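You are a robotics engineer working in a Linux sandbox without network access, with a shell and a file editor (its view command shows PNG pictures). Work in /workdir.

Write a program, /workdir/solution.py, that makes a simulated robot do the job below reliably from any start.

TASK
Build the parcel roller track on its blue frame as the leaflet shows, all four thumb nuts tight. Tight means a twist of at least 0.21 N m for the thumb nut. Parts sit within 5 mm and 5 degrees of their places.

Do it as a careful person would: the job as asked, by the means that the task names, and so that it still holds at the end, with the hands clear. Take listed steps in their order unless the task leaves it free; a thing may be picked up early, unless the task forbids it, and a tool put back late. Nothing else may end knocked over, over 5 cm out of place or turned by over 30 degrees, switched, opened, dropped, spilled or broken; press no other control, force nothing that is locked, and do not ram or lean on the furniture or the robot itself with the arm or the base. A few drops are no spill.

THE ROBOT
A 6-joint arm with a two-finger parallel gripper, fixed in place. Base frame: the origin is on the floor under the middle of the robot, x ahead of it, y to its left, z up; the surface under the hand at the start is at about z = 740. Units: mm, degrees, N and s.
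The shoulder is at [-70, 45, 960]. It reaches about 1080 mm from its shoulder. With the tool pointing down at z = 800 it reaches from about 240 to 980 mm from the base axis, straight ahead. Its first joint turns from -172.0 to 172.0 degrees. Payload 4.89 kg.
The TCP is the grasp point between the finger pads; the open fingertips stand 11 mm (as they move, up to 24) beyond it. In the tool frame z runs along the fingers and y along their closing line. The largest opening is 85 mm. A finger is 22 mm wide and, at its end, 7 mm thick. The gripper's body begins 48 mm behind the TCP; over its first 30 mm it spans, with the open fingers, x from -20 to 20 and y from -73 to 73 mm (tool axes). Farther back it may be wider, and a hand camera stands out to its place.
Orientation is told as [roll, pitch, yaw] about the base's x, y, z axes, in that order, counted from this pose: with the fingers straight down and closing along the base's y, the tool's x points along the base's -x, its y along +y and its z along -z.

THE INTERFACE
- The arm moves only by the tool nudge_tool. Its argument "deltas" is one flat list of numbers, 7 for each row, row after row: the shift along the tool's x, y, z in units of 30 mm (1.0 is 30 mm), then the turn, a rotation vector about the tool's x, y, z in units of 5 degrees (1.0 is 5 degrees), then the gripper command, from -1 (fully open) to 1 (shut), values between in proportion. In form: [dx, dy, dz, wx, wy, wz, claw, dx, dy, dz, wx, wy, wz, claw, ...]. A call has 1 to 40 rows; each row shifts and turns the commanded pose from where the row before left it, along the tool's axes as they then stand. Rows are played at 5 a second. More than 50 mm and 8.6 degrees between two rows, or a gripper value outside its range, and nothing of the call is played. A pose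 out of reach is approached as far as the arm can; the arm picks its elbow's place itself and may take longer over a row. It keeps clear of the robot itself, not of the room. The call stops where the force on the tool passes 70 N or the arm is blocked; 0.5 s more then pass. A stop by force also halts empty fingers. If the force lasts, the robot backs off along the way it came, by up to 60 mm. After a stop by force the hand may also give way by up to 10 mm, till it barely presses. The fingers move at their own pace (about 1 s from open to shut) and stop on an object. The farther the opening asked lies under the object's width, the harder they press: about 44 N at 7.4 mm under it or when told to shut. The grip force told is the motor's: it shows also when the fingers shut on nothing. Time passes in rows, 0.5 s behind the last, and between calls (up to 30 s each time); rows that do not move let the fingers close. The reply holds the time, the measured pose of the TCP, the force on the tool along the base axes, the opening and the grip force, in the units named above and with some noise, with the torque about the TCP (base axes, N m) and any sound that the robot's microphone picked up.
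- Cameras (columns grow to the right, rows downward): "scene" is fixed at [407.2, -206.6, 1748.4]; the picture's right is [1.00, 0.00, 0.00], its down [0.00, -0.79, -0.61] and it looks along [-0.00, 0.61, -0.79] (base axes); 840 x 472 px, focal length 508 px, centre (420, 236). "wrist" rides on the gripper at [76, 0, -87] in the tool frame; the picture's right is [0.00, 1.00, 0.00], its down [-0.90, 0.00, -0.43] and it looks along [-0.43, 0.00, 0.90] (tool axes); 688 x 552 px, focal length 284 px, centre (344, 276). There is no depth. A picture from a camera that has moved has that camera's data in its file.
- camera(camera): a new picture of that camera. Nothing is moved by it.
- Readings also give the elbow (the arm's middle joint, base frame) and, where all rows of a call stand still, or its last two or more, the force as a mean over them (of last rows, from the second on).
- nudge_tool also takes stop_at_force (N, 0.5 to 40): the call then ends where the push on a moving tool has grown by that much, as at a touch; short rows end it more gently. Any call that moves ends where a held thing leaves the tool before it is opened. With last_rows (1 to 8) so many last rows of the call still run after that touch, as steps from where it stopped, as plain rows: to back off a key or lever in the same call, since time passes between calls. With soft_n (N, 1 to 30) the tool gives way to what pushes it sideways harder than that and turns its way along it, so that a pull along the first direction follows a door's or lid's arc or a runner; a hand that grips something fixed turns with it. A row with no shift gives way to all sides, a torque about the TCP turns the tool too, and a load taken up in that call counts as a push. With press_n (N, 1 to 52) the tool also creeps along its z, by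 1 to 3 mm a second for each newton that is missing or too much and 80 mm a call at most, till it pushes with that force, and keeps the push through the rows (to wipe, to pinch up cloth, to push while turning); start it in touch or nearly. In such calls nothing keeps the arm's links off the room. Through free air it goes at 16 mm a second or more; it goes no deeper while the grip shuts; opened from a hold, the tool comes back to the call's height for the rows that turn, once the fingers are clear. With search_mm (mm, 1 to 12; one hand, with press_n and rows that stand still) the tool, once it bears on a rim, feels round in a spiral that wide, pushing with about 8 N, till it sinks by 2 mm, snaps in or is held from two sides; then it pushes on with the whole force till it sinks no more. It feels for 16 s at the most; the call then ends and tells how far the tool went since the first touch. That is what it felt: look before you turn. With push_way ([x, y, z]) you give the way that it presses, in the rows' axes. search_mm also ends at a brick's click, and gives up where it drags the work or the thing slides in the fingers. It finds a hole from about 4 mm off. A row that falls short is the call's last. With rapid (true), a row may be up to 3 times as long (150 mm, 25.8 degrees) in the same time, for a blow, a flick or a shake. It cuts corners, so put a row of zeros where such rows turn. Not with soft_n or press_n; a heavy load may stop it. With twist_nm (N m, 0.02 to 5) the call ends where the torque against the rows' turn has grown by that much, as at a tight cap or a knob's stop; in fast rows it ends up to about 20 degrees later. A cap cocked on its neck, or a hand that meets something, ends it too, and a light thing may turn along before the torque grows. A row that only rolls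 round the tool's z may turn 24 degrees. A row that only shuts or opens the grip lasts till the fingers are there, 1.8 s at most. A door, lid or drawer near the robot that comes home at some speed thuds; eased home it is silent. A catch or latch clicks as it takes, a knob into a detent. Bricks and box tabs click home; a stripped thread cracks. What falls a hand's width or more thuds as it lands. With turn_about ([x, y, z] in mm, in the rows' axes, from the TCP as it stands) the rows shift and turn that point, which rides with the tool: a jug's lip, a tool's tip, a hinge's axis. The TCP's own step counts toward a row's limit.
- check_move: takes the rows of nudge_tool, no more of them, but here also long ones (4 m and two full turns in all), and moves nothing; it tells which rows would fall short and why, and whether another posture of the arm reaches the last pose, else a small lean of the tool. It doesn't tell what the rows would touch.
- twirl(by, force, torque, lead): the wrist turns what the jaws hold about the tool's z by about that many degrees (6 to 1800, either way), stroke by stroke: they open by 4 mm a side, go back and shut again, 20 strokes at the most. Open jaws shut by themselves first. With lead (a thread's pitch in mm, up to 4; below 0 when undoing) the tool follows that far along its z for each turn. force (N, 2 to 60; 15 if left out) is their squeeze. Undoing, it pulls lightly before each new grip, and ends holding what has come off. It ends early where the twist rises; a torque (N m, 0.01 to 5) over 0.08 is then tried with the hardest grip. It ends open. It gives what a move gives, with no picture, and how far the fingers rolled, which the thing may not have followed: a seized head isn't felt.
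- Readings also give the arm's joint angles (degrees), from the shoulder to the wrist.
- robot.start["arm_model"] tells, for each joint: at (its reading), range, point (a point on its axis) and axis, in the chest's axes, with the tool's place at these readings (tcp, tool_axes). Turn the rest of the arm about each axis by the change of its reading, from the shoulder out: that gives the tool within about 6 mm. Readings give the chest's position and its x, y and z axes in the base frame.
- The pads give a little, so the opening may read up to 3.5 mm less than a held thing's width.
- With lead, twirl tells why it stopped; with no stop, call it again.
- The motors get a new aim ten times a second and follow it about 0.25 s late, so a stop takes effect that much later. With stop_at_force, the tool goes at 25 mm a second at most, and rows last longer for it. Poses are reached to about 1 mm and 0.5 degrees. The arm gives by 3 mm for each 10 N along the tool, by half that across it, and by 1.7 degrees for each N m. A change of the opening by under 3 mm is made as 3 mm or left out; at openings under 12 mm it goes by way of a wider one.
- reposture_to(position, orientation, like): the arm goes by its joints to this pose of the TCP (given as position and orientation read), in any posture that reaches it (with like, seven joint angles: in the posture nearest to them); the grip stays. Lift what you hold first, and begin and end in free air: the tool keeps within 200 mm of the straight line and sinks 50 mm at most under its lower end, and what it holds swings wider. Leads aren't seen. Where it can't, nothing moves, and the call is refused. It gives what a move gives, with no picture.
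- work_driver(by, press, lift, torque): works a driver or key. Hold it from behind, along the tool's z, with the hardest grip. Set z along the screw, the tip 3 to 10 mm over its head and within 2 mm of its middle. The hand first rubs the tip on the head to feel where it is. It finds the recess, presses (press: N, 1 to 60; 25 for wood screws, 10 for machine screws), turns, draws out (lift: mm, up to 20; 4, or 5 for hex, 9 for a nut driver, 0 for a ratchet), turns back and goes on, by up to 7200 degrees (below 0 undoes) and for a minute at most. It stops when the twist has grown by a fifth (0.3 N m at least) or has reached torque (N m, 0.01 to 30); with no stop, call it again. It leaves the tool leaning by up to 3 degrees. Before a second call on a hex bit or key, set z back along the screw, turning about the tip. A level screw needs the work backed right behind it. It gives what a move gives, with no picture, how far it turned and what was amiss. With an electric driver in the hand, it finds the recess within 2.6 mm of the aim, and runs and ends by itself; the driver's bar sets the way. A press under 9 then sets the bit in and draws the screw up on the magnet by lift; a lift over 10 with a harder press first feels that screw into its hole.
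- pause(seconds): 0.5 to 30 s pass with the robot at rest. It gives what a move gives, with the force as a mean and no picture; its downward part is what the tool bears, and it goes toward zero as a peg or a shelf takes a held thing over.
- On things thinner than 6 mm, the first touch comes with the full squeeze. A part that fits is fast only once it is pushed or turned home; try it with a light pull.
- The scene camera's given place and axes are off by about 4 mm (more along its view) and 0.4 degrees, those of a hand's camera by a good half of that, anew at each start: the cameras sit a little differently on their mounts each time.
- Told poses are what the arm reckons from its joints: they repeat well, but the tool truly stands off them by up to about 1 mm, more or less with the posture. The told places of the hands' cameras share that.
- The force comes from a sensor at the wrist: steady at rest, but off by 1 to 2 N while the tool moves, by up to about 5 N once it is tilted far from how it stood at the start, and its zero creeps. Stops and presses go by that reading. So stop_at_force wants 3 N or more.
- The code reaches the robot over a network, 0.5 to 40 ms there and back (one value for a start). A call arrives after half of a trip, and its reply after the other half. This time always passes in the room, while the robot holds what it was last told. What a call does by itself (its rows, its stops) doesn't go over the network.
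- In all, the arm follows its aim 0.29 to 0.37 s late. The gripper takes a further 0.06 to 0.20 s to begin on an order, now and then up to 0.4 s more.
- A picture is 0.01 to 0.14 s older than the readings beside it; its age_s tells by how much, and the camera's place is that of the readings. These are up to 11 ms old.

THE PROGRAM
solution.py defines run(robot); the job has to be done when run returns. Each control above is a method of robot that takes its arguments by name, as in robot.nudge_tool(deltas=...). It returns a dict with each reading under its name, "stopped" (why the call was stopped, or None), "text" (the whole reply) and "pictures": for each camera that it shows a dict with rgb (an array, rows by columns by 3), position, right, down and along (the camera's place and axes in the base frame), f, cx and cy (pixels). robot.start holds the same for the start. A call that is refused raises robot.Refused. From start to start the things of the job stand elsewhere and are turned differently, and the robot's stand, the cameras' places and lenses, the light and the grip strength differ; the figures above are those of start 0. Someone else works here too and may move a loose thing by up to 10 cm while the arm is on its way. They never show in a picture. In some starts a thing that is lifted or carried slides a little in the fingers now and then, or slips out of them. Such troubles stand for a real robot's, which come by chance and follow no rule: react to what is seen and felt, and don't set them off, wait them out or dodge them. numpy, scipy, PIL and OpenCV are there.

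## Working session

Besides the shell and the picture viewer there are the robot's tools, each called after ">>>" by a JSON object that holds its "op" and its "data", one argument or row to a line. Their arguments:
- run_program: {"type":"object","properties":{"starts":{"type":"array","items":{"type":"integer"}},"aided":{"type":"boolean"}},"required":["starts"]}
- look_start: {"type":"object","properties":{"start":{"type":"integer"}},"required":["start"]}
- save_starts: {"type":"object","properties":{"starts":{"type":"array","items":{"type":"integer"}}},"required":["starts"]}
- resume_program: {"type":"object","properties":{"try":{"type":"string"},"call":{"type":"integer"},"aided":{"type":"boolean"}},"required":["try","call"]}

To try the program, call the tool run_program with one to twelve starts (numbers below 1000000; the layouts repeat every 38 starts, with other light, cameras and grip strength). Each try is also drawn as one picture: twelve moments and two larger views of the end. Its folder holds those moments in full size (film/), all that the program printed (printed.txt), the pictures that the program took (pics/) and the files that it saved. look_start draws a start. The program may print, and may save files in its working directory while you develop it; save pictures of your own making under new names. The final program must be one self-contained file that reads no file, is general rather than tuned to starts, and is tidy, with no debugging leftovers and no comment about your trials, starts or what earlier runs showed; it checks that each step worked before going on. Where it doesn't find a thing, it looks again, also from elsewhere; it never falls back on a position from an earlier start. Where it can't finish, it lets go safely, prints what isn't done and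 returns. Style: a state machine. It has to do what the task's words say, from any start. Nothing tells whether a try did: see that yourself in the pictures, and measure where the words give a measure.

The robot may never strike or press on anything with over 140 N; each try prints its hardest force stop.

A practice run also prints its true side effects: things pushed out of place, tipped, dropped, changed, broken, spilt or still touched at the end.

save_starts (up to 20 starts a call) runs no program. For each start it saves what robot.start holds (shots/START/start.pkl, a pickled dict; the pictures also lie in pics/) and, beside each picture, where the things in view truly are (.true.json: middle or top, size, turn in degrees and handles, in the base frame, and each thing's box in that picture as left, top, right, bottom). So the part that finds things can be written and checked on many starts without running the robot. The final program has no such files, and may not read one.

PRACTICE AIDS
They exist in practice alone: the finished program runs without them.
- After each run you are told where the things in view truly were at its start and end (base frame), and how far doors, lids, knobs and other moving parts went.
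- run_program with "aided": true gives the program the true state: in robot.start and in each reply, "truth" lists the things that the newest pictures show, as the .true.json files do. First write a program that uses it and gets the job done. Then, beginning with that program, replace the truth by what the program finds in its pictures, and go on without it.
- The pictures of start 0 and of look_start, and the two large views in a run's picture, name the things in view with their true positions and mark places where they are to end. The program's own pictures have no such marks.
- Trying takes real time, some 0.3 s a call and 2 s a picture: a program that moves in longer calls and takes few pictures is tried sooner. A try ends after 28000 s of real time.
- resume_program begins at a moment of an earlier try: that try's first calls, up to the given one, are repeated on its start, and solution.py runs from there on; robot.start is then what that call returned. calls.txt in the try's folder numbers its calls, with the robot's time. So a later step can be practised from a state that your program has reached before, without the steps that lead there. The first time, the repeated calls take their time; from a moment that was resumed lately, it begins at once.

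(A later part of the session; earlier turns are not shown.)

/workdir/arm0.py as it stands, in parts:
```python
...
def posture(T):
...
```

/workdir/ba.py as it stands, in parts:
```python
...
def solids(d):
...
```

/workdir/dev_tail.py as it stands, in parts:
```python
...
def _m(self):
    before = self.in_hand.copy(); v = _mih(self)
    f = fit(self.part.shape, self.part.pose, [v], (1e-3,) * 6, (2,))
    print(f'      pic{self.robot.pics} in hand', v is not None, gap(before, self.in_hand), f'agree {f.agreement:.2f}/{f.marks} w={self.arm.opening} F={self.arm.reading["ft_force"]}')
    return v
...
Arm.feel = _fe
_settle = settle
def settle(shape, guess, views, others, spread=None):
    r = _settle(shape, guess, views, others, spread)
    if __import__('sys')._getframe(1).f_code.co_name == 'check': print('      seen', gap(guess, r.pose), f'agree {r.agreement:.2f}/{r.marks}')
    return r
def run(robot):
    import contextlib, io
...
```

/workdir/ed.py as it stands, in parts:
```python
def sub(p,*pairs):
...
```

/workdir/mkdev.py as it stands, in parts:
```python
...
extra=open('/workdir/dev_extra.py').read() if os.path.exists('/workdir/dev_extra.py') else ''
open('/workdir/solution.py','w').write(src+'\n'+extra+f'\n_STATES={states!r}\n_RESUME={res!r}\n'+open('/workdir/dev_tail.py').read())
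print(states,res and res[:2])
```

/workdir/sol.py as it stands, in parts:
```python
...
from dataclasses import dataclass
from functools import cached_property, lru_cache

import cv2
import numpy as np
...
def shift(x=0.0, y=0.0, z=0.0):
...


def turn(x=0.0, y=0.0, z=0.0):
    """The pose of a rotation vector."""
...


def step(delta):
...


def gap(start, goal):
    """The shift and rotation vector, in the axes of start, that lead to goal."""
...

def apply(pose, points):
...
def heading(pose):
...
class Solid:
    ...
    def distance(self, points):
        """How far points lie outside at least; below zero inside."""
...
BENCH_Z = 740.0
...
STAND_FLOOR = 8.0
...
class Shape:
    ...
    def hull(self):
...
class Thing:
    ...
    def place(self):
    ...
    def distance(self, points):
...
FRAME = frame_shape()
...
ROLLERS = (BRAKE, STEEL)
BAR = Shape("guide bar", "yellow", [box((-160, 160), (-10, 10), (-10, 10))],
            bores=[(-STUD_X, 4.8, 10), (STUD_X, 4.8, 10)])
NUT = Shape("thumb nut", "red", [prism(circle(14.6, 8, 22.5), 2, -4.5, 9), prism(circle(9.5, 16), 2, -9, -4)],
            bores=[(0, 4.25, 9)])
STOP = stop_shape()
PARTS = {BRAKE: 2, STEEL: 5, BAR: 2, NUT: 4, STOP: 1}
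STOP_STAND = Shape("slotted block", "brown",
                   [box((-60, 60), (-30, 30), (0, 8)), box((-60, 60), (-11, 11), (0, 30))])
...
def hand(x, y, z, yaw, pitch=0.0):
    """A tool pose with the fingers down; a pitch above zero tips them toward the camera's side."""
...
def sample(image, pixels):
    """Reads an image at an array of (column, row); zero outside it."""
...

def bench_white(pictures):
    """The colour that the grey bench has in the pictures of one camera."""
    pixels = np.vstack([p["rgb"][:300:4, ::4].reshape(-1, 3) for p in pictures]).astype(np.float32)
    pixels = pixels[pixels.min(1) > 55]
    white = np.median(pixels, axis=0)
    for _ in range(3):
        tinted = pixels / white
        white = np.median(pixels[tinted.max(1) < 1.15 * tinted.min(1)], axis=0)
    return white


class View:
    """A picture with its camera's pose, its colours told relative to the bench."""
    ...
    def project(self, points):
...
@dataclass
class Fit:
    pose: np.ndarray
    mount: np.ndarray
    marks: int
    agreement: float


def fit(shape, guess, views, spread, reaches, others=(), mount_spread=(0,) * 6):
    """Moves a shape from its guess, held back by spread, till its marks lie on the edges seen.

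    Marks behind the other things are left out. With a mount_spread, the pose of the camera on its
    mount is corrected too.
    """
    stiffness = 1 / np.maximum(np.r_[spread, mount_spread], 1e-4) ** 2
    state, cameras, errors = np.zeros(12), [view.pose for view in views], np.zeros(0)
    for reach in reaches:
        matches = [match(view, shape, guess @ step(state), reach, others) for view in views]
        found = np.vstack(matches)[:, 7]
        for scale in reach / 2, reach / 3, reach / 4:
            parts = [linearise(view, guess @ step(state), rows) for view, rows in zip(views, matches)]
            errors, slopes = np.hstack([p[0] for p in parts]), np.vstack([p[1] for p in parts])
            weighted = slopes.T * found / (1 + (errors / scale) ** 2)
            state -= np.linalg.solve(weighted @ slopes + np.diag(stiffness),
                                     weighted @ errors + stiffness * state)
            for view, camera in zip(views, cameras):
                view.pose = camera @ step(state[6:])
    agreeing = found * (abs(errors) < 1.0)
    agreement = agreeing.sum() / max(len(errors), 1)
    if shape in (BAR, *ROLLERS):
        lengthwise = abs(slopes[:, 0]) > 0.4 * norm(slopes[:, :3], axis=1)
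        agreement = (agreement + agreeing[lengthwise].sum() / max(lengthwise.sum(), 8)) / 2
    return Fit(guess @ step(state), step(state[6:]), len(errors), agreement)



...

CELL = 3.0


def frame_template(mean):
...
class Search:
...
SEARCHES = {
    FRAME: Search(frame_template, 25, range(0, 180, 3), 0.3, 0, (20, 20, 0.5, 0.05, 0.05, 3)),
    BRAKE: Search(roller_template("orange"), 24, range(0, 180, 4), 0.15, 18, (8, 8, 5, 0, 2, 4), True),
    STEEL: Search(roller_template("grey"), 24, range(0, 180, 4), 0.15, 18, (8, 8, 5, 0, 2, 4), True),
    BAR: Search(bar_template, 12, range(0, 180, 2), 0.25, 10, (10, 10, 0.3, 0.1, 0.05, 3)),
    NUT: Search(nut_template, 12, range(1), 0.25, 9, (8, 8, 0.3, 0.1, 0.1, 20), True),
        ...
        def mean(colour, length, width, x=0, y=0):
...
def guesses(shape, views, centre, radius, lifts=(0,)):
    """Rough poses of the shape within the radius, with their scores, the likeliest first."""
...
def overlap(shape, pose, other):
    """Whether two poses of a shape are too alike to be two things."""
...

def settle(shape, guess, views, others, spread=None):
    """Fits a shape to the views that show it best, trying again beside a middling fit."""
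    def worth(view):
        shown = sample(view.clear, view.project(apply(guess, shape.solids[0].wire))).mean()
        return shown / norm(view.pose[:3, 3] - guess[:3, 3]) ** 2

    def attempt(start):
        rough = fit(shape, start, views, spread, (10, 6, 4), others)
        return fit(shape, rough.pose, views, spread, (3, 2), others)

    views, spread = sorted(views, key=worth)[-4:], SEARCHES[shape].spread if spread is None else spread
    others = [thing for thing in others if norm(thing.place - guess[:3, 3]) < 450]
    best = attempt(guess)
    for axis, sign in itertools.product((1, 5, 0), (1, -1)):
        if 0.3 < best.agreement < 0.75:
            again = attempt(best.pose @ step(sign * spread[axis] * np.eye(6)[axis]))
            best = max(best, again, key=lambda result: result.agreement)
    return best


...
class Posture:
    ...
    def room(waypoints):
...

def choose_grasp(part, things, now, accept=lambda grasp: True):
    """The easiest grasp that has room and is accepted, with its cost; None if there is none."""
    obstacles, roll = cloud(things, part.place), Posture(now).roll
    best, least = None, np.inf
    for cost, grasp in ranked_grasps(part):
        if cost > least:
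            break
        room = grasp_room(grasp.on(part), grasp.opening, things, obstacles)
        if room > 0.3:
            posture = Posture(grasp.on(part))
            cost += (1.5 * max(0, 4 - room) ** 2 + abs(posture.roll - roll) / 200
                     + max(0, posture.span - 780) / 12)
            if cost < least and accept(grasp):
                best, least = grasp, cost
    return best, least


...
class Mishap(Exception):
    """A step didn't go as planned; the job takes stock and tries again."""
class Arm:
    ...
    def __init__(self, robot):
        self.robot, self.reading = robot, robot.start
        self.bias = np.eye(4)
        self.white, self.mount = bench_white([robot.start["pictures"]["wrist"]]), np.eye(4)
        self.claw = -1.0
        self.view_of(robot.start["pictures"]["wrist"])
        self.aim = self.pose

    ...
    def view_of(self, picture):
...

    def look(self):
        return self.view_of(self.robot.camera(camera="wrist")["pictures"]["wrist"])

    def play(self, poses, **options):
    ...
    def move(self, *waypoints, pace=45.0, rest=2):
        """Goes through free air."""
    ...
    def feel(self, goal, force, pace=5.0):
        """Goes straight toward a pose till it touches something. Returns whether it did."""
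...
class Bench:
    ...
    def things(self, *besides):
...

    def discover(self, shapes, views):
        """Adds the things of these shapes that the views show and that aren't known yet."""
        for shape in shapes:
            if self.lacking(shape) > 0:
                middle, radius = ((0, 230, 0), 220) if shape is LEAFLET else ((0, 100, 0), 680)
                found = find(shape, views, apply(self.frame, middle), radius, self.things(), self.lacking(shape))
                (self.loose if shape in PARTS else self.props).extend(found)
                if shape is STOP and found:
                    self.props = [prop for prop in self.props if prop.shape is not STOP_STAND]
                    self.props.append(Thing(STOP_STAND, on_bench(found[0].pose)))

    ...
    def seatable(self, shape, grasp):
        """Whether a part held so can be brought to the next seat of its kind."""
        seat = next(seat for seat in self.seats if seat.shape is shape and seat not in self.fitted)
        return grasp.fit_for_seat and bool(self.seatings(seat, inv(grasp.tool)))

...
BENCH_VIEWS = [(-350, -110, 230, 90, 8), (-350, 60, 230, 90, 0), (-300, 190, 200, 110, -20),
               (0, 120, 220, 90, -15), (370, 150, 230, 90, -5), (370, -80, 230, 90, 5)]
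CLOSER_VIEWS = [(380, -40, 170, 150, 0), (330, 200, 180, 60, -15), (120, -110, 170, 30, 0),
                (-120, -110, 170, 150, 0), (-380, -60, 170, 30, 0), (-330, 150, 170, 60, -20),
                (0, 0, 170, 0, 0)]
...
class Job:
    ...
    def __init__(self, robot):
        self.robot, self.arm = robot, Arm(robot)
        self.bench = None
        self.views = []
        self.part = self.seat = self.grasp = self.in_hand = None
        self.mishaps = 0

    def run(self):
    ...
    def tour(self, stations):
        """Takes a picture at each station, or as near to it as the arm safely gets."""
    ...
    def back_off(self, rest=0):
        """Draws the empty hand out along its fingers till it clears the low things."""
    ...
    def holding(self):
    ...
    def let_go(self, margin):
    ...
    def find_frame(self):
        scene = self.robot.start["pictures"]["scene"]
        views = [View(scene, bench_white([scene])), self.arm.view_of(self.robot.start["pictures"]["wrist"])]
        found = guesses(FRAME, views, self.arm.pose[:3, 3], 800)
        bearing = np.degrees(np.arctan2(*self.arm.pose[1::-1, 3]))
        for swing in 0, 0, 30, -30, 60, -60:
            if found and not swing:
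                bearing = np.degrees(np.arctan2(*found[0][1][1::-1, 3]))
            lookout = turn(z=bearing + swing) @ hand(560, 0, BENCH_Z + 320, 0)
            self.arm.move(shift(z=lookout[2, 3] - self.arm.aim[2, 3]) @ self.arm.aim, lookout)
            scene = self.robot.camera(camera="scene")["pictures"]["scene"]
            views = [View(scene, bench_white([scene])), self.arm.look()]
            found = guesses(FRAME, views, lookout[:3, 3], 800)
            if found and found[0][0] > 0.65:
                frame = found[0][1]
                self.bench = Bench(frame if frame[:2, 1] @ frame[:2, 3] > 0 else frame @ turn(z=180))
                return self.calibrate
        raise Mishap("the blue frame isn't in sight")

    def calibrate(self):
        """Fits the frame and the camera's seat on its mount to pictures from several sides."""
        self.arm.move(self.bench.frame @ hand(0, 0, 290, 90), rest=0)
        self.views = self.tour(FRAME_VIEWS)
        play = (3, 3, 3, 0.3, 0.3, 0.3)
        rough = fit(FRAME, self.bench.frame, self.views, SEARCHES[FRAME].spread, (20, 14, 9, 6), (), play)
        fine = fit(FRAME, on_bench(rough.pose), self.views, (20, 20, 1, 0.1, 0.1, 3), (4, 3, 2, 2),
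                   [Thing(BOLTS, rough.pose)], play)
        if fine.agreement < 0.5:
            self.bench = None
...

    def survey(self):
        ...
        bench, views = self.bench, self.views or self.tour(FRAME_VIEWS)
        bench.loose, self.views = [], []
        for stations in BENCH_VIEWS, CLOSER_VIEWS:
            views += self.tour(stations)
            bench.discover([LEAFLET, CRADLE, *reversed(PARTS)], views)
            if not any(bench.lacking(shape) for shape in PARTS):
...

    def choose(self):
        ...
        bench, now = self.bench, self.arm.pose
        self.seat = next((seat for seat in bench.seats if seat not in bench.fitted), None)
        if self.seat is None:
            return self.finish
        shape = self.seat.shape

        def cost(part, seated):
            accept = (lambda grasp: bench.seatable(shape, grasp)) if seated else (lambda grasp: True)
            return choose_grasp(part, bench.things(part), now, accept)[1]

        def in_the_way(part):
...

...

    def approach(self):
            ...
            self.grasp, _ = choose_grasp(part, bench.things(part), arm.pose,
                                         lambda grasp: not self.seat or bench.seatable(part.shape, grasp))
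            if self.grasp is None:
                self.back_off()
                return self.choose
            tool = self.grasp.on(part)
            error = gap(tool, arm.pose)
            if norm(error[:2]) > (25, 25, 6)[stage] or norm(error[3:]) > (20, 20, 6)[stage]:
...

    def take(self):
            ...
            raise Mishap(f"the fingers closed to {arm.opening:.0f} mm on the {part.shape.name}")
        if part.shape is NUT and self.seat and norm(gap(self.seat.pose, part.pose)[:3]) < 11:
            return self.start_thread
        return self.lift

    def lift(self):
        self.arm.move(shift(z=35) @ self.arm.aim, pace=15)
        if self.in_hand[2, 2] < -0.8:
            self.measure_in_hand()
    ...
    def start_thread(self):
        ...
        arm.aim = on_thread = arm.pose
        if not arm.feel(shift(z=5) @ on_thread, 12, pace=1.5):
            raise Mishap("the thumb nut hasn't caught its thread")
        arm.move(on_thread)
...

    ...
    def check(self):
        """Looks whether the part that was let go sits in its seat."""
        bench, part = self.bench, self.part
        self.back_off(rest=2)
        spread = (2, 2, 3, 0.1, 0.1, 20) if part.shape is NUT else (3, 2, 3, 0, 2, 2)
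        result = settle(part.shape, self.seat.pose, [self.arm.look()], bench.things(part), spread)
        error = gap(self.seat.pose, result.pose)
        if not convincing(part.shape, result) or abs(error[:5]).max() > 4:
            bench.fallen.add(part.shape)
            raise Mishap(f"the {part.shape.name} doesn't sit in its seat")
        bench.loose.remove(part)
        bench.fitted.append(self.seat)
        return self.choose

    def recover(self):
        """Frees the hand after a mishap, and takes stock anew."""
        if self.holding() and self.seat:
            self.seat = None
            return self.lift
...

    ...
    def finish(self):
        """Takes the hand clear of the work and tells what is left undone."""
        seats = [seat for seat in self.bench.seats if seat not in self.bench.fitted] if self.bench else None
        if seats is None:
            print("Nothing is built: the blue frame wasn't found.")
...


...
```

```bash
cd /workdir && cat ed.py && cat > e1.py <<'EOF'
from ed import sub
sub('src/d_fit.py',
("""    marks: int
    agreement: float
""","""    marks: int
    share: float
    agreement: float
"""),
("""class Fit:
""","""class Fit:
    \"\"\"The share is that of the marks that lie on edges; the agreement stresses a long part's ends.\"\"\"
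"""),
("""    agreement = agreeing.sum() / max(len(errors), 1)
""","""    agreement = share = agreeing.sum() / max(len(errors), 1)
"""),
("(agreement + agreeing[lengthwise]","(share + agreeing[lengthwise]"),
("len(errors), agreement)","len(errors), share, agreement)"))

sub('src/c_vision.py',
("""def bench_white(pictures):
    \"\"\"The colour that the grey bench has in the pictures of one camera.\"\"\"
    pixels = np.vstack([p["rgb"][:300:4, ::4].reshape(-1, 3) for p in pictures]).astype(np.float32)
""","""def bench_white(picture):
    \"\"\"The colour of the grey bench in a picture that mostly shows it.\"\"\"
    pixels = picture["rgb"][:300:4, ::4].reshape(-1, 3).astype(np.float32)
"""))

sub('src/g_arm.py',
("""bench_white([robot.start["pictures"]["wrist"]])""","""bench_white(robot.start["pictures"]["wrist"])"""),
("""    def look(self):
        return self.view_of(self.robot.camera(camera="wrist")["pictures"]["wrist"])
""","""    def look(self, balance=False):
        picture = self.robot.camera(camera="wrist")["pictures"]["wrist"]
        if balance:
            self.white = bench_white(picture)
        return self.view_of(picture)
"""))

s=open('src/e_search.py').read()
i=s.index('def settle(')
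s=s[:i]+'''def best_views(shape, pose, views):
    """The few views that show a shape in this pose most fully and from nearest."""
    def worth(view):
        shown = sample(view.clear, view.project(apply(pose, shape.solids[0].wire))).mean()
        return shown / norm(view.pose[:3, 3] - pose[:3, 3]) ** 2

    return sorted(views, key=worth)[-4:]


def confirm(thing, views, others, spread):
    """Fits a thing that should be just where it is thought to be."""
    return fit(thing.shape, thing.pose, best_views(thing.shape, thing.pose, views), spread, (4, 2, 2), others)


def settle(shape, guess, views, others, spread):
    """Fits a shape from a rough guess, trying again beside a middling fit."""
    def attempt(start):
        rough = fit(shape, start, views, spread, (10, 6, 4), others)
        return fit(shape, rough.pose, views, spread, (3, 2), others)

    views = best_views(shape, guess, views)
    others = [thing for thing in others if norm(thing.place - guess[:3, 3]) < 450]
    best = max(attempt(guess), fit(shape, guess, views, spread, (4, 3, 2), others), key=AGREEMENT)
    for axis, sign in itertools.product((1, 5, 0), (1, -1)):
        if 0.3 < best.agreement < 0.75:
            best = max(best, attempt(best.pose @ step(sign * spread[axis] * np.eye(6)[axis])), key=AGREEMENT)
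    return best


def convincing(shape, result):
    return result.agreement > (0.65 if shape is BAR else 0.55) and result.marks > (30 if shape is NUT else 60)


def rested(shape, pose):
    """The exact pose in which a part rests on the bench, if it is near one; else None."""
    if shape is NUT and abs(pose[2, 2]) < 0.7:
        pose = max((pose @ turn(z=yaw) for yaw in range(0, 360, 45)), key=lambda option: option[2, 0])
    up, axis = pose[2, :3], pose[2, :3].round()
    off = np.degrees(np.cross(axis, up))
    if shape not in PARTS or abs(axis).sum() != 1 or norm(off) > (12 if shape is NUT else 2 if off[0] < 1 else 5):
        return None
    pose = pose @ turn(*off)
    height = apply(pose, shape.hull.corners)[:, 2].min() - BENCH_Z - STAND_FLOOR * (shape is STOP)
    return shift(z=-height) @ pose if abs(height) < (1.5 if shape in ROLLERS else 3) else None


def occupied(shape, pose, things):
    """Whether one of the parts among the things takes up that room."""
    core = apply(pose, np.outer((-0.6, 0, 0.6), shape.half * (1, 0, 0)))
    return any(thing.distance(core) < 0 for thing in things if thing.shape in PARTS)


def accept(shape, results, others):
    """The things that the convincing fits stand for, the best first."""
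    found = []
    for result in sorted(results, key=AGREEMENT, reverse=True):
        if convincing(shape, result) and not occupied(shape, result.pose, found + others):
            level = shift(*result.pose[:3, 3]) @ turn(z=heading(result.pose))
            pose = level if norm(gap(level, result.pose)) < 1.8 else result.pose
            found.append(Thing(shape, pose if rested(shape, pose) is None else rested(shape, pose)))
    return found


def find(shape, views, centre, radius, others, most):
    """The things of a shape that stand as usual within the radius, besides the others."""
    results = []
    for _, guess in guesses(shape, views, centre, radius)[:most + 3 + sum(t.shape is shape for t in others)]:
        if not any(thing.shape is shape and overlap(shape, guess, thing.pose) for thing in others):
            stand = [Thing(STOP_STAND, on_bench(guess))] if shape is STOP else []
            results.append(settle(shape, guess, views, others + stand, SEARCHES[shape].spread))
    return accept(shape, results, others)[:most]


def on_bench(pose):
    return shift(*pose[:2, 3], BENCH_Z) @ turn(z=heading(pose))

'''
s=s.replace("CELL = 3.0\n","CELL = 3.0\nAGREEMENT = attrgetter(\"agreement\")\n")
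open('src/e_search.py','w').write(s)
sub('src/a_geometry.py',("from functools import cached_property, lru_cache\n","from functools import cached_property, lru_cache\nfrom operator import attrgetter\n"))

sub('src/f_plan.py',
("""def choose_grasp(part, things, now, accept=lambda grasp: True):
    \"\"\"The easiest grasp that has room and is accepted, with its cost; None if there is none.\"\"\"
""","""def choose_grasp(part, things, now, suits=lambda grasp: True, begun=None):
    \"\"\"The easiest grasp that has room and suits, or None, with its cost. One already begun is favoured.\"\"\"
"""),
("""                     + max(0, posture.span - 780) / 12)
            if cost < least and accept(grasp):
""","""                     + max(0, posture.span - 780) / 12 + 5 * (begun is not None and grasp is not begun))
            if cost < least and suits(grasp):
"""))

sub('src/h_bench.py',
("""    def discover(self, shapes, views):
""","""    def open_seats(self):
        return [seat for seat in self.seats if seat not in self.fitted]

    def in_seat(self, seat, views, *besides):
        \"\"\"The pose of the part that the views show in a seat, or None. A nut may stand higher.\"\"\"
        others = self.things(seat, *besides)
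        if seat.shape is NUT:
            result = settle(NUT, seat.pose @ shift(z=4), views, others, (0.7, 0.7, 6, 0.1, 0.1, 20))
        else:
            play = (1.5, 1, 2, 1.5, 1, 1) if seat.shape is STOP else (1.5, 0.5, 0.5, 0, 0.2, 0.2)
            result = confirm(seat, views, others, play)
        there = (result.share if seat.shape is BAR else result.agreement) > 0.55 and result.marks > 20
        return result.pose if there and abs(gap(seat.pose, result.pose)[:2]).max() < 4 else None

    def review(self, views):
        \"\"\"Forgets the loose parts that aren't where they were, and notes what sits in the next seats.\"\"\"
        for part in list(self.loose):
            result = confirm(part, views, self.things(part), (1, 1, 0.1, 0.1, 0.1, 20 if part.shape is NUT else 1))
            if convincing(part.shape, result) and part.shape not in self.fallen:
                part.pose = result.pose
            else:
                self.loose.remove(part)
        seats = self.open_seats()
        for seat in seats:
            if seat.shape is seats[0].shape and not occupied(seat.shape, seat.pose, self.loose):
                if (pose := self.in_seat(seat, views)) is not None and seat.shape is NUT:
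                    self.loose.append(Thing(NUT, pose))
                elif pose is not None:
                    self.fitted.append(seat)

    def stud_under(self, part):
        \"\"\"The open seat on whose stud a nut stands, or None.\"\"\"
        return next((seat for seat in self.open_seats() if seat.shape is part.shape is NUT and part.pose[2, 2] > 0.99
                     and (abs(gap(seat.pose, part.pose)[:3]) < (3, 3, 12)).all()), None)

    def discover(self, shapes, views):
"""),
("""        seat = next(seat for seat in self.seats if seat.shape is shape and seat not in self.fitted)
""","""        seat = next(seat for seat in self.open_seats() if seat.shape is shape)
"""))

sub('src/i_job.py',
("""        scene = self.robot.start["pictures"]["scene"]
        views = [View(scene, bench_white([scene])), self.arm.view_of(self.robot.start["pictures"]["wrist"])]
        found = guesses(FRAME, views, self.arm.pose[:3, 3], 800)
""","""        scene = self.robot.start["pictures"]["scene"]
        found = guesses(FRAME, [View(scene, bench_white(scene))], self.arm.pose[:3, 3], 800)
"""),
("""[View(scene, bench_white([scene])), self.arm.look()]""","""[View(scene, bench_white(scene)), self.arm.look(balance=True)]"""),
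("""        self.arm.move(self.bench.frame @ hand(0, 0, 290, 90), rest=0)
""","""        self.arm.move(self.bench.frame @ hand(0, 0, 290, 90))
        self.arm.look(balance=True)
"""),
("""        bench.loose, self.views = [], []
        for stations in BENCH_VIEWS, CLOSER_VIEWS:
            views += self.tour(stations)
""","""        self.views, self.in_doubt = [], False
        for stations in BENCH_VIEWS, CLOSER_VIEWS:
            views += self.tour(stations)
            bench.review(views)
"""),
("""        self.mishaps = 0
""","""        self.mishaps, self.in_doubt = 0, False
"""),
("""        self.seat = next((seat for seat in bench.seats if seat not in bench.fitted), None)
        if self.seat is None:
            return self.finish
        shape = self.seat.shape

        def cost(part, seated):
            accept = (lambda grasp: bench.seatable(shape, grasp)) if seated else (lambda grasp: True)
            return choose_grasp(part, bench.things(part), now, accept)[1]
""","""        if not bench.open_seats():
            return self.finish
        self.grasp = None
        for self.part in bench.loose:
            if seat := bench.stud_under(self.part):
                self.seat = seat
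                return self.approach
        self.seat = bench.open_seats()[0]
        shape = self.seat.shape

        def cost(part, seated):
            suits = (lambda grasp: bench.seatable(shape, grasp)) if seated else (lambda grasp: True)
            return choose_grasp(part, bench.things(part), now, suits)[1]
"""),
("""lambda grasp: not self.seat or bench.seatable(part.shape, grasp))""","""lambda grasp: not self.seat or bench.seatable(part.shape, grasp), self.grasp)"""),
("""        if part.shape is NUT and self.seat and norm(gap(self.seat.pose, part.pose)[:3]) < 11:
            return self.start_thread
        return self.lift

    def lift(self):
        self.arm.move(shift(z=35) @ self.arm.aim, pace=15)
""","""        return self.start_thread if self.bench.stud_under(part) else self.lift

    def lift(self):
        start = self.arm.aim
        if self.arm.feel(shift(z=35) @ start, 20):
            self.arm.move(start)
            self.let_go(10)
            raise Mishap(f"the {self.part.shape.name} doesn't come free")
        self.arm.move(self.arm.aim)
"""),
("""        self.back_off()
        return self.choose

    def carry""","""        self.back_off()
        return self.survey if self.in_doubt else self.choose

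    def carry"""),
("""        if not arm.feel(shift(z=5) @ on_thread, 12, pace=1.5):
            raise Mishap""","""        arm.feel(shift(z=8) @ on_thread, 10, pace=2)
        if arm.pose[2, 3] > on_thread[2, 3] + 3:
            raise Mishap"""),
("""        spread = (2, 2, 3, 0.1, 0.1, 20) if part.shape is NUT else (3, 2, 3, 0, 2, 2)
        result = settle(part.shape, self.seat.pose, [self.arm.look()], bench.things(part), spread)
        error = gap(self.seat.pose, result.pose)
        if not convincing(part.shape, result) or abs(error[:5]).max() > 4:
            bench.fallen.add(part.shape)
            raise Mishap(f"the {part.shape.name} doesn't sit in its seat")
        bench.loose.remove(part)
""","""        bench.loose.remove(part)
        pose = bench.in_seat(self.seat, [self.arm.look()])
        if pose is None or pose[2, 3] > self.seat.place[2] + 4:
            bench.fallen.add(part.shape)
            raise Mishap(f"the {part.shape.name} isn't seen in its seat")
"""),
("""        if self.holding() and self.seat:
""","""        self.in_doubt = True
        if self.holding() and self.seat:
"""),
("""        seats = [seat for seat in self.bench.seats if seat not in self.bench.fitted] if self.bench else None
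""","""        seats = self.bench.open_seats() if self.bench else None
"""),
("""        bench, part = self.bench, self.part
        self.back_off(rest=2)""","""        bench, part = self.bench, self.part
        self.back_off(rest=2)"""))
sub('src/h_bench.py',
("""    def in_seat(self, seat, views, *besides):""","""    def in_seat(self, seat, views):"""),
("others = self.things(seat, *besides)","others = self.things(seat)"),
(" and part.shape not in self.fallen:",":"))
sub('dev_tail.py',
("""    f = fit(self.part.shape, self.part.pose, [v], (1e-3,) * 6, (2,))
""","""    if v is None:
        print(f'      pic{self.robot.pics} in hand NOT SEEN'); return v
    f = fit(self.part.shape, self.part.pose, [v], (1e-3,) * 6, (2,))
"""),
("""_settle = settle
def settle(shape, guess, views, others, spread=None):
    r = _settle(shape, guess, views, others, spread)
    if __import__('sys')._getframe(1).f_code.co_name == 'check': print('      seen', gap(guess, r.pose), f'agree {r.agreement:.2f}/{r.marks}')
    return r
""","""def _spy(f):
    def g(*a):
        r = f(*a); who = __import__('sys')._getframe(1).f_code.co_name
        if who in ('in_seat', 'review'): print('     ', who, a[0].name if isinstance(a[0], Shape) else a[0].shape.name, gap(a[1] if isinstance(a[0], Shape) else a[0].pose, r.pose), f'agree {r.agreement:.2f} {r.share:.2f}/{r.marks}')
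        return r
    return g
settle, confirm = _spy(settle), _spy(confirm)
MOST_MISHAPS = 7
"""))
EOF
python3 e1.py && python3 mkdev.py && cat t9.py | head -40 && python3 -m pyflakes sol.py 2>&1 | head
```

```text
def sub(p,*pairs):
    p='/workdir/'+p; s=open(p).read()
    for a,b in pairs:
        assert s.count(a)==1,(p,a,s.count(a))
        s=s.replace(a,b)
    open(p,'w').write(s)
['approach', 'calibrate', 'carry', 'check', 'choose', 'find_frame', 'finish', 'lift', 'park', 'recover', 'set_in', 'start_thread', 'survey', 'take', 'tighten'] None
from t6 import *
for r in runs():
    S,V,F=views(r); TT=truths(S); things=[Thing(FRAME,F),Thing(BOLTS,F)]; t=time.time(); print(r[-2:])
    for sh,n in [(LEAFLET,1),(CRADLE,1),(STOP,1),(BAR,2),(BRAKE,2),(STEEL,5),(NUT,4)]:
        T=[p for o,p in TT if o is sh]; t=time.time()
        got=find(sh,V,*((apply(F,(0,230,0)),200) if sh is LEAFLET else (apply(F,(0,70,0)),680)),things,n)
        out=[]
        for g in got:
            d=min((gap(q,g.pose) for q in T),key=lambda d:norm(d[:2])); f=fit(sh,g.pose,V,(1e-3,)*6,(2,),things)
            out.append('%.2f(%.0f,%.0f,%.0f,%.0f)'%(f.agreement,d[0],d[1],d[2],wrap(d[5],180 if sh is not NUT else 45)))
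        things+=got
        print('   ',sh.name[:5],'%.1fs'%(time.time()-t),*out,'MISSING' if len(got)<n else '')
python3.13: No module named pyflakes
```

```bash
cd /workdir && grep -n "bench_white" *.py | grep -v "^sol\|^e1" | head; timeout 550 python3 t9.py 2>&1 | awk '{ if ($0 ~ /MISSING/ || $0 ~ /Error/ || $0 ~ /0\.[0-6][0-9]\(/) print }' | head -30
```

```text
t1.py:5:    S=shots(r); w=bench_white([s['pic'] for s in S[2:13]]); print(r,w)
t12.py:11:    s=load(L); V=[View(s['pictures']['scene'],bench_white([s['pictures']['scene']])),View(s['pictures']['wrist'],bench_white([s['pictures']['wrist']]),opening=85.3)]
t2.py:7:    S=shots(r); w=bench_white([s['pic'] for s in S[2:13]]); _,x,y,yaw=rough[layout(r)]
t23.py:4:w=bench_white([P[1]]); print(w,bench_white([P[0]]),fs)
t23.py:7:    V=[View(P[a],bench_white([P[a]])),View(P[b],w,np.eye(4),85)]
t23.py:8:    print([(round(s,2),p[:3,3].round()) for s,p in guesses(FRAME,V,np.array([400,400,0.]),800)], bench_white([P[b]]))
    end s 0.8s 0.56(-2,0,0,-0) 
    leafl 3.5s 0.61(2,3,0,-0) 
    end s 0.6s 0.43(1,-2,0,0) 
    end s 0.8s 0.52(-0,-1,0,-0) 
    leafl 3.2s 0.62(1,4,-0,0) 
    end s 0.9s 0.62(-0,-2,0,0) 
    leafl 3.9s 0.68(1,3,-0,0) 
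    end s 0.7s 0.59(1,-1,0,-0) 
    end s 0.9s 0.56(-1,-0,0,-0) 
    steel 8.1s 0.94(1,0,0,-0) 0.90(0,1,-0,0) 0.82(-0,1,0,-0) 0.71(0,1,1,-0) 0.68(-1,0,1,-0) 
    leafl 5.5s 0.69(-1,4,0,-0) 
    end s 0.9s 0.64(1,0,0,-0) 
    end s 0.8s 0.53(0,-0,0,-0) 
    leafl 3.1s 0.67(0,4,1,-0) 
    end s 0.8s 0.48(-0,-1,0,1) 
    end s 1.0s 0.52(0,-1,0,0) 
```

>>> {"op": "run_program", "data": {
  "starts": [114,115,117,126,138,140,141,147]
}}

```text
start 114: the program ran to its end; ended at 757 s after 464 calls; force stops 0; side effects: none; picture: runs/017_start114/film.png
truly, at the start (base frame, mm): steel roller middle [241.0, 912.0, 754.0], turned -146.0 degrees; steel roller middle [34.0, 635.0, 763.0], turned 56.0 degrees; steel roller middle [260.0, 378.0, 754.0], turned -136.0 degrees; brake roller middle [141.0, 793.0, 763.0], turned 56.0 degrees; steel roller middle [61.0, 674.0, 763.0], turned 56.0 degrees; steel roller middle [114.0, 754.0, 763.0], turned 56.0 degrees; brake roller middle [7.0, 595.0, 763.0], turned 56.0 degrees; guide bar middle [495.0, 315.0, 750.0], turned 48.0 degrees; guide bar middle [516.0, 257.0, 750.0], turned 48.0 degrees; end stop middle [699.0, 293.0, 790.0], turned -62.0 degrees; thumb nut middle [381.0, 365.0, 749.0], turned 93.0 degrees; thumb nut middle [784.0, 240.0, 749.0], turned -128.0 degrees; thumb nut middle [425.0, 414.0, 749.0], turned 143.0 degrees; thumb nut middle [546.0, 117.0, 749.0], turned -139.0 degrees; slotted block middle [699.0, 293.0, 755.0], turned -62.0 degrees; leaflet middle [611.0, 677.0, 873.0], turned -40.0 degrees
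truly, at the end (base frame, mm): steel roller middle [428.0, 405.0, 775.0], turned 135.0 degrees; steel roller middle [267.0, 568.0, 775.0], turned -45.0 degrees; steel roller middle [299.0, 535.0, 775.0], turned -45.0 degrees; brake roller middle [461.0, 373.0, 775.0], turned -45.0 degrees; steel roller middle [332.0, 503.0, 775.0], turned -45.0 degrees; steel roller middle [397.0, 438.0, 775.0], turned -45.0 degrees; brake roller middle [364.0, 470.0, 775.0], turned -45.0 degrees; guide bar middle [495.0, 315.0, 750.0], turned 48.0 degrees; guide bar middle [535.0, 312.0, 750.0], turned 48.0 degrees; end stop middle [699.0, 293.0, 790.0], turned -62.0 degrees; thumb nut middle [350.0, 286.0, 749.0], turned 93.0 degrees; thumb nut middle [784.0, 240.0, 749.0], turned -128.0 degrees; thumb nut middle [520.0, 513.0, 749.0], turned 143.0 degrees; leaflet middle [611.0, 677.0, 873.0], turned -40.0 degrees; slotted block middle [699.0, 293.0, 755.0], turned -62.0 degrees; roller cradle middle [87.0, 714.0, 754.0], turned 56.0 degrees
approach: the guide bar isn't where it was
take: the fingers met something beside the guide bar
take: the fingers met something beside the guide bar
take: the fingers met something beside the guide bar
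take: the fingers met something beside the guide bar
take: the fingers met something beside the guide bar
take: the fingers met something beside the guide bar
Not fitted: guide bar, guide bar, thumb nut, thumb nut, thumb nut, thumb nut, end stop
END sim 757s real 807s cpu 71 calls 464 pics 185

start 115: the program ran to its end; ended at 1217 s after 404 calls; force stops 0; side effects: none; picture: runs/017_start115/film.png
truly, at the start (base frame, mm): steel roller middle [674.0, 550.0, 763.0], turned 0.0 degrees; steel roller middle [434.0, 550.0, 763.0], turned 0.0 degrees; steel roller middle [530.0, 550.0, 763.0], turned 0.0 degrees; brake roller middle [626.0, 550.0, 763.0], turned 0.0 degrees; steel roller middle [482.0, 550.0, 763.0], turned 0.0 degrees; steel roller middle [801.0, 578.0, 754.0], turned -19.0 degrees; brake roller middle [344.0, 480.0, 754.0], turned -180.0 degrees; guide bar middle [525.0, 29.0, 750.0], turned -1.0 degrees; guide bar middle [545.0, -249.0, 750.0], turned -176.0 degrees; end stop middle [508.0, -155.0, 790.0], turned -80.0 degrees; thumb nut middle [474.0, -22.0, 749.0], turned 102.0 degrees; thumb nut middle [374.0, 154.0, 749.0], turned -16.0 degrees; thumb nut middle [670.0, -43.0, 749.0], turned 158.0 degrees; thumb nut middle [397.0, -178.0, 749.0], turned -105.0 degrees
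truly, at the end (base frame, mm): steel roller middle [541.0, 179.0, 775.0], turned -90.0 degrees; steel roller middle [541.0, 363.0, 775.0], turned -90.0 degrees; steel roller middle [540.0, 271.0, 775.0], turned -90.0 degrees; brake roller middle [540.0, 225.0, 775.0], turned 90.0 degrees; steel roller middle [540.0, 317.0, 775.0], turned -90.0 degrees; steel roller middle [540.0, 133.0, 775.0], turned -90.0 degrees; brake roller middle [540.0, 87.0, 775.0], turned 90.0 degrees; guide bar middle [451.0, 225.0, 795.0], turned 90.0 degrees; guide bar middle [629.0, 226.0, 795.0], turned -90.0 degrees; end stop middle [539.0, 50.0, 794.0], turned 90.0 degrees; thumb nut middle [452.0, 110.0, 814.0], turned 136.0 degrees; thumb nut middle [628.0, 340.0, 814.0], turned -47.0 degrees; thumb nut middle [452.0, 340.0, 814.0], turned -47.0 degrees; thumb nut middle [628.0, 110.0, 814.0], turned 46.0 degrees; leaflet middle [839.0, 151.0, 873.0], turned -96.0 degrees; roller cradle middle [530.0, 550.0, 754.0], turned 0.0 degrees
lift: the arm stopped on its way: stopped in row 6: the held thing left the tool; the commanded pose is now the measured one
The track is built and its four thumb nuts are tight.
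END sim 1217s real 1203s cpu 48 calls 404 pics 126

start 117: the program ran to its end; ended at 1163 s after 357 calls; force stops 0; side effects: none; picture: runs/017_start117/film.png
truly, at the start (base frame, mm): steel roller middle [294.0, 913.0, 754.0], turned 10.0 degrees; steel roller middle [55.0, 674.0, 763.0], turned 48.0 degrees; steel roller middle [119.0, 745.0, 763.0], turned 48.0 degrees; brake roller middle [420.0, 707.0, 754.0], turned -144.0 degrees; steel roller middle [192.0, 501.0, 754.0], turned -146.0 degrees; steel roller middle [151.0, 780.0, 763.0], turned 48.0 degrees; brake roller middle [23.0, 638.0, 763.0], turned 48.0 degrees; guide bar middle [531.0, 333.0, 750.0], turned -137.0 degrees; guide bar middle [597.0, 311.0, 750.0], turned 38.0 degrees; end stop middle [686.0, 261.0, 790.0], turned -23.0 degrees; thumb nut middle [407.0, 315.0, 749.0], turned 0.0 degrees; thumb nut middle [329.0, 379.0, 749.0], turned -73.0 degrees; thumb nut middle [559.0, 140.0, 749.0], turned 130.0 degrees; thumb nut middle [697.0, 85.0, 749.0], turned 62.0 degrees; roller cradle middle [119.0, 745.0, 754.0], turned 48.0 degrees
truly, at the end (base frame, mm): steel roller middle [465.0, 441.0, 775.0], turned -45.0 degrees; steel roller middle [302.0, 604.0, 775.0], turned -45.0 degrees; steel roller middle [335.0, 571.0, 775.0], turned -45.0 degrees; brake roller middle [497.0, 408.0, 775.0], turned 135.0 degrees; steel roller middle [432.0, 474.0, 775.0], turned 135.0 degrees; steel roller middle [367.0, 538.0, 775.0], turned -45.0 degrees; brake roller middle [401.0, 506.0, 775.0], turned -45.0 degrees; guide bar middle [337.0, 444.0, 795.0], turned -45.0 degrees; guide bar middle [462.0, 568.0, 795.0], turned 135.0 degrees; end stop middle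 [522.0, 382.0, 794.0], turned -45.0 degrees; thumb nut middle [419.0, 362.0, 814.0], turned -1.0 degrees; thumb nut middle [256.0, 525.0, 814.0], turned -43.0 degrees; thumb nut middle [543.0, 486.0, 814.0], turned 180.0 degrees; thumb nut middle [380.0, 649.0, 814.0], turned 47.0 degrees; leaflet middle [650.0, 719.0, 873.0], turned -38.0 degrees; roller cradle middle [119.0, 745.0, 754.0], turned 48.0 degrees
The track is built and its four thumb nuts are tight.
END sim 1163s real 1190s cpu 52 calls 357 pics 107

start 126: the program ran to its end; ended at 1346 s after 466 calls; force stops 0; side effects: none; picture: runs/017_start126/film.png
truly, at the start (base frame, mm): steel roller middle [763.0, 466.0, 763.0], turned -2.0 degrees; steel roller middle [523.0, 474.0, 763.0], turned -2.0 degrees; steel roller middle [619.0, 471.0, 763.0], turned -2.0 degrees; brake roller middle [913.0, 508.0, 754.0], turned 6.0 degrees; steel roller middle [680.0, 143.0, 754.0], turned 168.0 degrees; steel roller middle [667.0, 469.0, 763.0], turned -2.0 degrees; brake roller middle [476.0, 475.0, 763.0], turned -2.0 degrees; guide bar middle [624.0, -126.0, 750.0], turned -3.0 degrees; guide bar middle [816.0, -195.0, 750.0], turned -173.0 degrees; end stop middle [653.0, -291.0, 790.0], turned -98.0 degrees; thumb nut middle [446.0, 111.0, 749.0], turned -127.0 degrees; thumb nut middle [499.0, -347.0, 749.0], turned 86.0 degrees; thumb nut middle [455.0, 183.0, 749.0], turned -2.0 degrees; thumb nut middle [634.0, -24.0, 749.0], turned -106.0 degrees
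truly, at the end (base frame, mm): steel roller middle [640.0, 33.0, 775.0], turned -90.0 degrees; steel roller middle [640.0, 79.0, 775.0], turned -90.0 degrees; steel roller middle [640.0, 263.0, 775.0], turned -90.0 degrees; brake roller middle [640.0, -13.0, 775.0], turned -90.0 degrees; steel roller middle [640.0, 171.0, 775.0], turned 90.0 degrees; steel roller middle [640.0, 217.0, 775.0], turned -90.0 degrees; brake roller middle [640.0, 125.0, 775.0], turned -90.0 degrees; guide bar middle [728.0, 125.0, 795.0], turned 90.0 degrees; guide bar middle [553.0, 125.0, 795.0], turned -90.0 degrees; end stop middle [639.0, -49.0, 794.0], turned 90.0 degrees; thumb nut middle [728.0, 10.0, 814.0], turned -92.0 degrees; thumb nut middle [552.0, 240.0, 814.0], turned -98.0 degrees; thumb nut middle [728.0, 240.0, 814.0], turned -99.0 degrees; thumb nut middle [552.0, 10.0, 814.0], turned -92.0 degrees; leaflet middle [929.0, 107.0, 873.0], turned -93.0 degrees; roller cradle middle [619.0, 471.0, 754.0], turned -2.0 degrees
carry: the arm stopped on its way: stopped in row 8: the held thing left the tool; the commanded pose is now the measured one
carry: the arm stopped on its way: stopped in row 7: the held thing left the tool; the commanded pose is now the measured one
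carry: the arm stopped on its way: stopped in row 15: the held thing left the tool; the commanded pose is now the measured one
The track is built and its four thumb nuts are tight.
END sim 1346s real 1306s cpu 57 calls 466 pics 147

start 138: the program ran to its end; ended at 479 s after 292 calls; force stops 0; side effects: none; picture: runs/017_start138/film.png
truly, at the start (base frame, mm): steel roller middle [401.0, 916.0, 754.0], turned -85.0 degrees; steel roller middle [77.0, 660.0, 763.0], turned 35.0 degrees; steel roller middle [155.0, 715.0, 763.0], turned 35.0 degrees; brake roller middle [234.0, 770.0, 763.0], turned 35.0 degrees; steel roller middle [283.0, 400.0, 754.0], turned -136.0 degrees; steel roller middle [194.0, 742.0, 763.0], turned 35.0 degrees; brake roller middle [38.0, 632.0, 763.0], turned 35.0 degrees; guide bar middle [553.0, 312.0, 750.0], turned 47.0 degrees; guide bar middle [589.0, 279.0, 750.0], turned 45.0 degrees; end stop middle [696.0, 224.0, 790.0], turned -46.0 degrees; thumb nut middle [634.0, 256.0, 749.0], turned -141.0 degrees; thumb nut middle [354.0, 268.0, 749.0], turned 154.0 degrees; thumb nut middle [594.0, 147.0, 749.0], turned 40.0 degrees; thumb nut middle [410.0, 336.0, 749.0], turned -114.0 degrees
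truly, at the end (base frame, mm): steel roller middle [392.0, 994.0, 754.0], turned -84.0 degrees; steel roller middle [302.0, 603.0, 775.0], turned -45.0 degrees; steel roller middle [335.0, 571.0, 775.0], turned -45.0 degrees; brake roller middle [497.0, 409.0, 775.0], turned -45.0 degrees; steel roller middle [432.0, 473.0, 775.0], turned -45.0 degrees; steel roller middle [367.0, 538.0, 775.0], turned -45.0 degrees; brake roller middle [399.0, 506.0, 775.0], turned -45.0 degrees; guide bar middle [553.0, 312.0, 750.0], turned 47.0 degrees; guide bar middle [589.0, 279.0, 750.0], turned 45.0 degrees; end stop middle [696.0, 224.0, 790.0], turned -46.0 degrees; thumb nut middle [634.0, 256.0, 749.0], turned -141.0 degrees; thumb nut middle [354.0, 268.0, 749.0], turned 154.0 degrees; thumb nut middle [594.0, 147.0, 749.0], turned 40.0 degrees; thumb nut middle [410.0, 336.0, 749.0], turned -114.0 degrees; leaflet middle [675.0, 632.0, 873.0], turned -51.0 degrees; roller cradle middle [155.0, 715.0, 754.0], turned 35.0 degrees
lift: the arm stopped on its way: stopped in row 7: the held thing left the tool; the commanded pose is now the measured one
choose: no steel roller can be taken
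choose: no steel roller can be taken
choose: no steel roller can be taken
choose: no steel roller can be taken
choose: no steel roller can be taken
choose: no steel roller can be taken
Not fitted: steel roller, guide bar, guide bar, thumb nut, thumb nut, thumb nut, thumb nut, end stop
END sim 479s real 551s cpu 61 calls 292 pics 119

start 140: the program ran to its end; ended at 1110 s after 335 calls; force stops 0; side effects: none; picture: runs/017_start140/film.png
truly, at the start (base frame, mm): steel roller middle [199.0, 720.0, 763.0], turned 43.0 degrees; steel roller middle [23.0, 557.0, 763.0], turned 43.0 degrees; steel roller middle [94.0, 622.0, 763.0], turned 43.0 degrees; brake roller middle [300.0, 846.0, 754.0], turned -12.0 degrees; steel roller middle [59.0, 590.0, 763.0], turned 43.0 degrees; steel roller middle [129.0, 655.0, 763.0], turned 43.0 degrees; brake roller middle [224.0, 350.0, 754.0], turned -121.0 degrees; guide bar middle [476.0, 289.0, 750.0], turned 50.0 degrees; guide bar middle [495.0, 217.0, 750.0], turned 47.0 degrees; end stop middle [692.0, 223.0, 790.0], turned -22.0 degrees; thumb nut middle [505.0, 95.0, 749.0], turned -156.0 degrees; thumb nut middle [632.0, 141.0, 749.0], turned 49.0 degrees; thumb nut middle [567.0, 150.0, 749.0], turned 122.0 degrees; thumb nut middle [579.0, -27.0, 749.0], turned 166.0 degrees; roller cradle middle [94.0, 622.0, 754.0], turned 43.0 degrees
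truly, at the end (base frame, mm): steel roller middle [395.0, 371.0, 775.0], turned -45.0 degrees; steel roller middle [231.0, 533.0, 775.0], turned -45.0 degrees; steel roller middle [297.0, 468.0, 775.0], turned -45.0 degrees; brake roller middle [329.0, 435.0, 775.0], turned -45.0 degrees; steel roller middle [264.0, 500.0, 775.0], turned -45.0 degrees; steel roller middle [362.0, 403.0, 775.0], turned -45.0 degrees; brake roller middle [426.0, 338.0, 775.0], turned -45.0 degrees; guide bar middle [266.0, 372.0, 795.0], turned 135.0 degrees; guide bar middle [391.0, 498.0, 795.0], turned 135.0 degrees; end stop middle [451.0, 311.0, 794.0], turned -45.0 degrees; thumb nut middle [348.0, 291.0, 814.0], turned -136.0 degrees; thumb nut middle [185.0, 454.0, 814.0], turned 135.0 degrees; thumb nut middle [472.0, 416.0, 814.0], turned 132.0 degrees; thumb nut middle [310.0, 578.0, 814.0], turned 134.0 degrees; leaflet middle [574.0, 612.0, 873.0], turned -43.0 degrees; roller cradle middle [94.0, 622.0, 754.0], turned 43.0 degrees
The track is built and its four thumb nuts are tight.
END sim 1110s real 1105s cpu 41 calls 335 pics 101

start 141: the program ran to its end; ended at 1183 s after 366 calls; force stops 0; side effects: none; picture: runs/017_start141/film.png
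truly, at the start (base frame, mm): steel roller middle [920.0, -211.0, 763.0], turned -45.0 degrees; steel roller middle [751.0, -43.0, 763.0], turned -45.0 degrees; steel roller middle [1033.0, -310.0, 754.0], turned -66.0 degrees; brake roller middle [886.0, -178.0, 763.0], turned -45.0 degrees; steel roller middle [784.0, -76.0, 763.0], turned -45.0 degrees; steel roller middle [852.0, -144.0, 763.0], turned -45.0 degrees; brake roller middle [717.0, -9.0, 763.0], turned -45.0 degrees; guide bar middle [432.0, -491.0, 750.0], turned -43.0 degrees; guide bar middle [415.0, -574.0, 750.0], turned -42.0 degrees; end stop middle [319.0, -599.0, 790.0], turned -114.0 degrees; thumb nut middle [630.0, -405.0, 749.0], turned 44.0 degrees; thumb nut middle [182.0, -607.0, 749.0], turned 175.0 degrees; thumb nut middle [587.0, -345.0, 749.0], turned 56.0 degrees; thumb nut middle [384.0, -710.0, 749.0], turned 85.0 degrees; slotted block middle [319.0, -599.0, 755.0], turned -114.0 degrees
truly, at the end (base frame, mm): steel roller middle [579.0, -397.0, 775.0], turned -135.0 degrees; steel roller middle [710.0, -267.0, 775.0], turned -135.0 degrees; steel roller middle [546.0, -429.0, 775.0], turned -135.0 degrees; brake roller middle [515.0, -462.0, 775.0], turned -135.0 degrees; steel roller middle [677.0, -299.0, 775.0], turned -135.0 degrees; steel roller middle [644.0, -332.0, 775.0], turned -135.0 degrees; brake roller middle [612.0, -364.0, 775.0], turned -135.0 degrees; guide bar middle [674.0, -427.0, 795.0], turned 45.0 degrees; guide bar middle [550.0, -302.0, 795.0], turned 45.0 degrees; end stop middle [487.0, -487.0, 794.0], turned 45.0 degrees; thumb nut middle [468.0, -383.0, 814.0], turned 44.0 degrees; thumb nut middle [631.0, -221.0, 814.0], turned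 1.0 degrees; thumb nut middle [593.0, -508.0, 814.0], turned 88.0 degrees; thumb nut middle [755.0, -345.0, 814.0], turned -149.0 degrees; leaflet middle [828.0, -605.0, 873.0], turned -143.0 degrees; roller cradle middle [818.0, -110.0, 754.0], turned -45.0 degrees
The track is built and its four thumb nuts are tight.
END sim 1183s real 1224s cpu 41 calls 366 pics 107

start 147: the program ran to its end; ended at 730 s after 447 calls; force stops 0; side effects: none; picture: runs/017_start147/film.png
truly, at the start (base frame, mm): steel roller middle [640.0, 216.0, 754.0], turned -170.0 degrees; steel roller middle [471.0, 532.0, 763.0], turned 8.0 degrees; steel roller middle [565.0, 546.0, 763.0], turned 8.0 degrees; brake roller middle [868.0, 604.0, 754.0], turned 51.0 degrees; steel roller middle [518.0, 539.0, 763.0], turned 8.0 degrees; steel roller middle [612.0, 553.0, 763.0], turned 8.0 degrees; brake roller middle [423.0, 525.0, 763.0], turned 8.0 degrees; guide bar middle [666.0, -9.0, 750.0], turned -3.0 degrees; guide bar middle [622.0, -74.0, 750.0], turned 6.0 degrees; end stop middle [745.0, -149.0, 790.0], turned -90.0 degrees; thumb nut middle [579.0, -169.0, 749.0], turned -11.0 degrees; thumb nut middle [543.0, -245.0, 749.0], turned 41.0 degrees; thumb nut middle [530.0, 100.0, 749.0], turned -57.0 degrees; thumb nut middle [423.0, -130.0, 749.0], turned 67.0 degrees; roller cradle middle [565.0, 546.0, 754.0], turned 8.0 degrees
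truly, at the end (base frame, mm): steel roller middle [590.0, 271.0, 775.0], turned -90.0 degrees; steel roller middle [590.0, 363.0, 775.0], turned -90.0 degrees; steel roller middle [590.0, 179.0, 775.0], turned -90.0 degrees; brake roller middle [591.0, 87.0, 775.0], turned 90.0 degrees; steel roller middle [590.0, 317.0, 775.0], turned -90.0 degrees; steel roller middle [590.0, 133.0, 775.0], turned -90.0 degrees; brake roller middle [590.0, 225.0, 775.0], turned -90.0 degrees; guide bar middle [679.0, 224.0, 795.0], turned 90.0 degrees; guide bar middle [621.0, -92.0, 750.0], turned 7.0 degrees; end stop middle [745.0, -149.0, 790.0], turned -90.0 degrees; thumb nut middle [579.0, -169.0, 749.0], turned -11.0 degrees; thumb nut middle [543.0, -245.0, 749.0], turned 41.0 degrees; thumb nut middle [451.0, 125.0, 749.0], turned -58.0 degrees; thumb nut middle [423.0, -130.0, 749.0], turned 67.0 degrees; leaflet middle [901.0, 251.0, 873.0], turned -80.0 degrees; roller cradle middle [565.0, 546.0, 754.0], turned 8.0 degrees
lift: the arm stopped on its way: stopped in row 8: the held thing left the tool; the commanded pose is now the measured one
carry: the arm stopped on its way: stopped in row 4: the held thing left the tool; the commanded pose is now the measured one
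choose: no guide bar can be taken
choose: no guide bar can be taken
choose: no guide bar can be taken
choose: no guide bar can be taken
choose: no guide bar can be taken
Not fitted: guide bar, thumb nut, thumb nut, thumb nut, thumb nut, end stop
END sim 730s real 771s cpu 74 calls 447 pics 175
```

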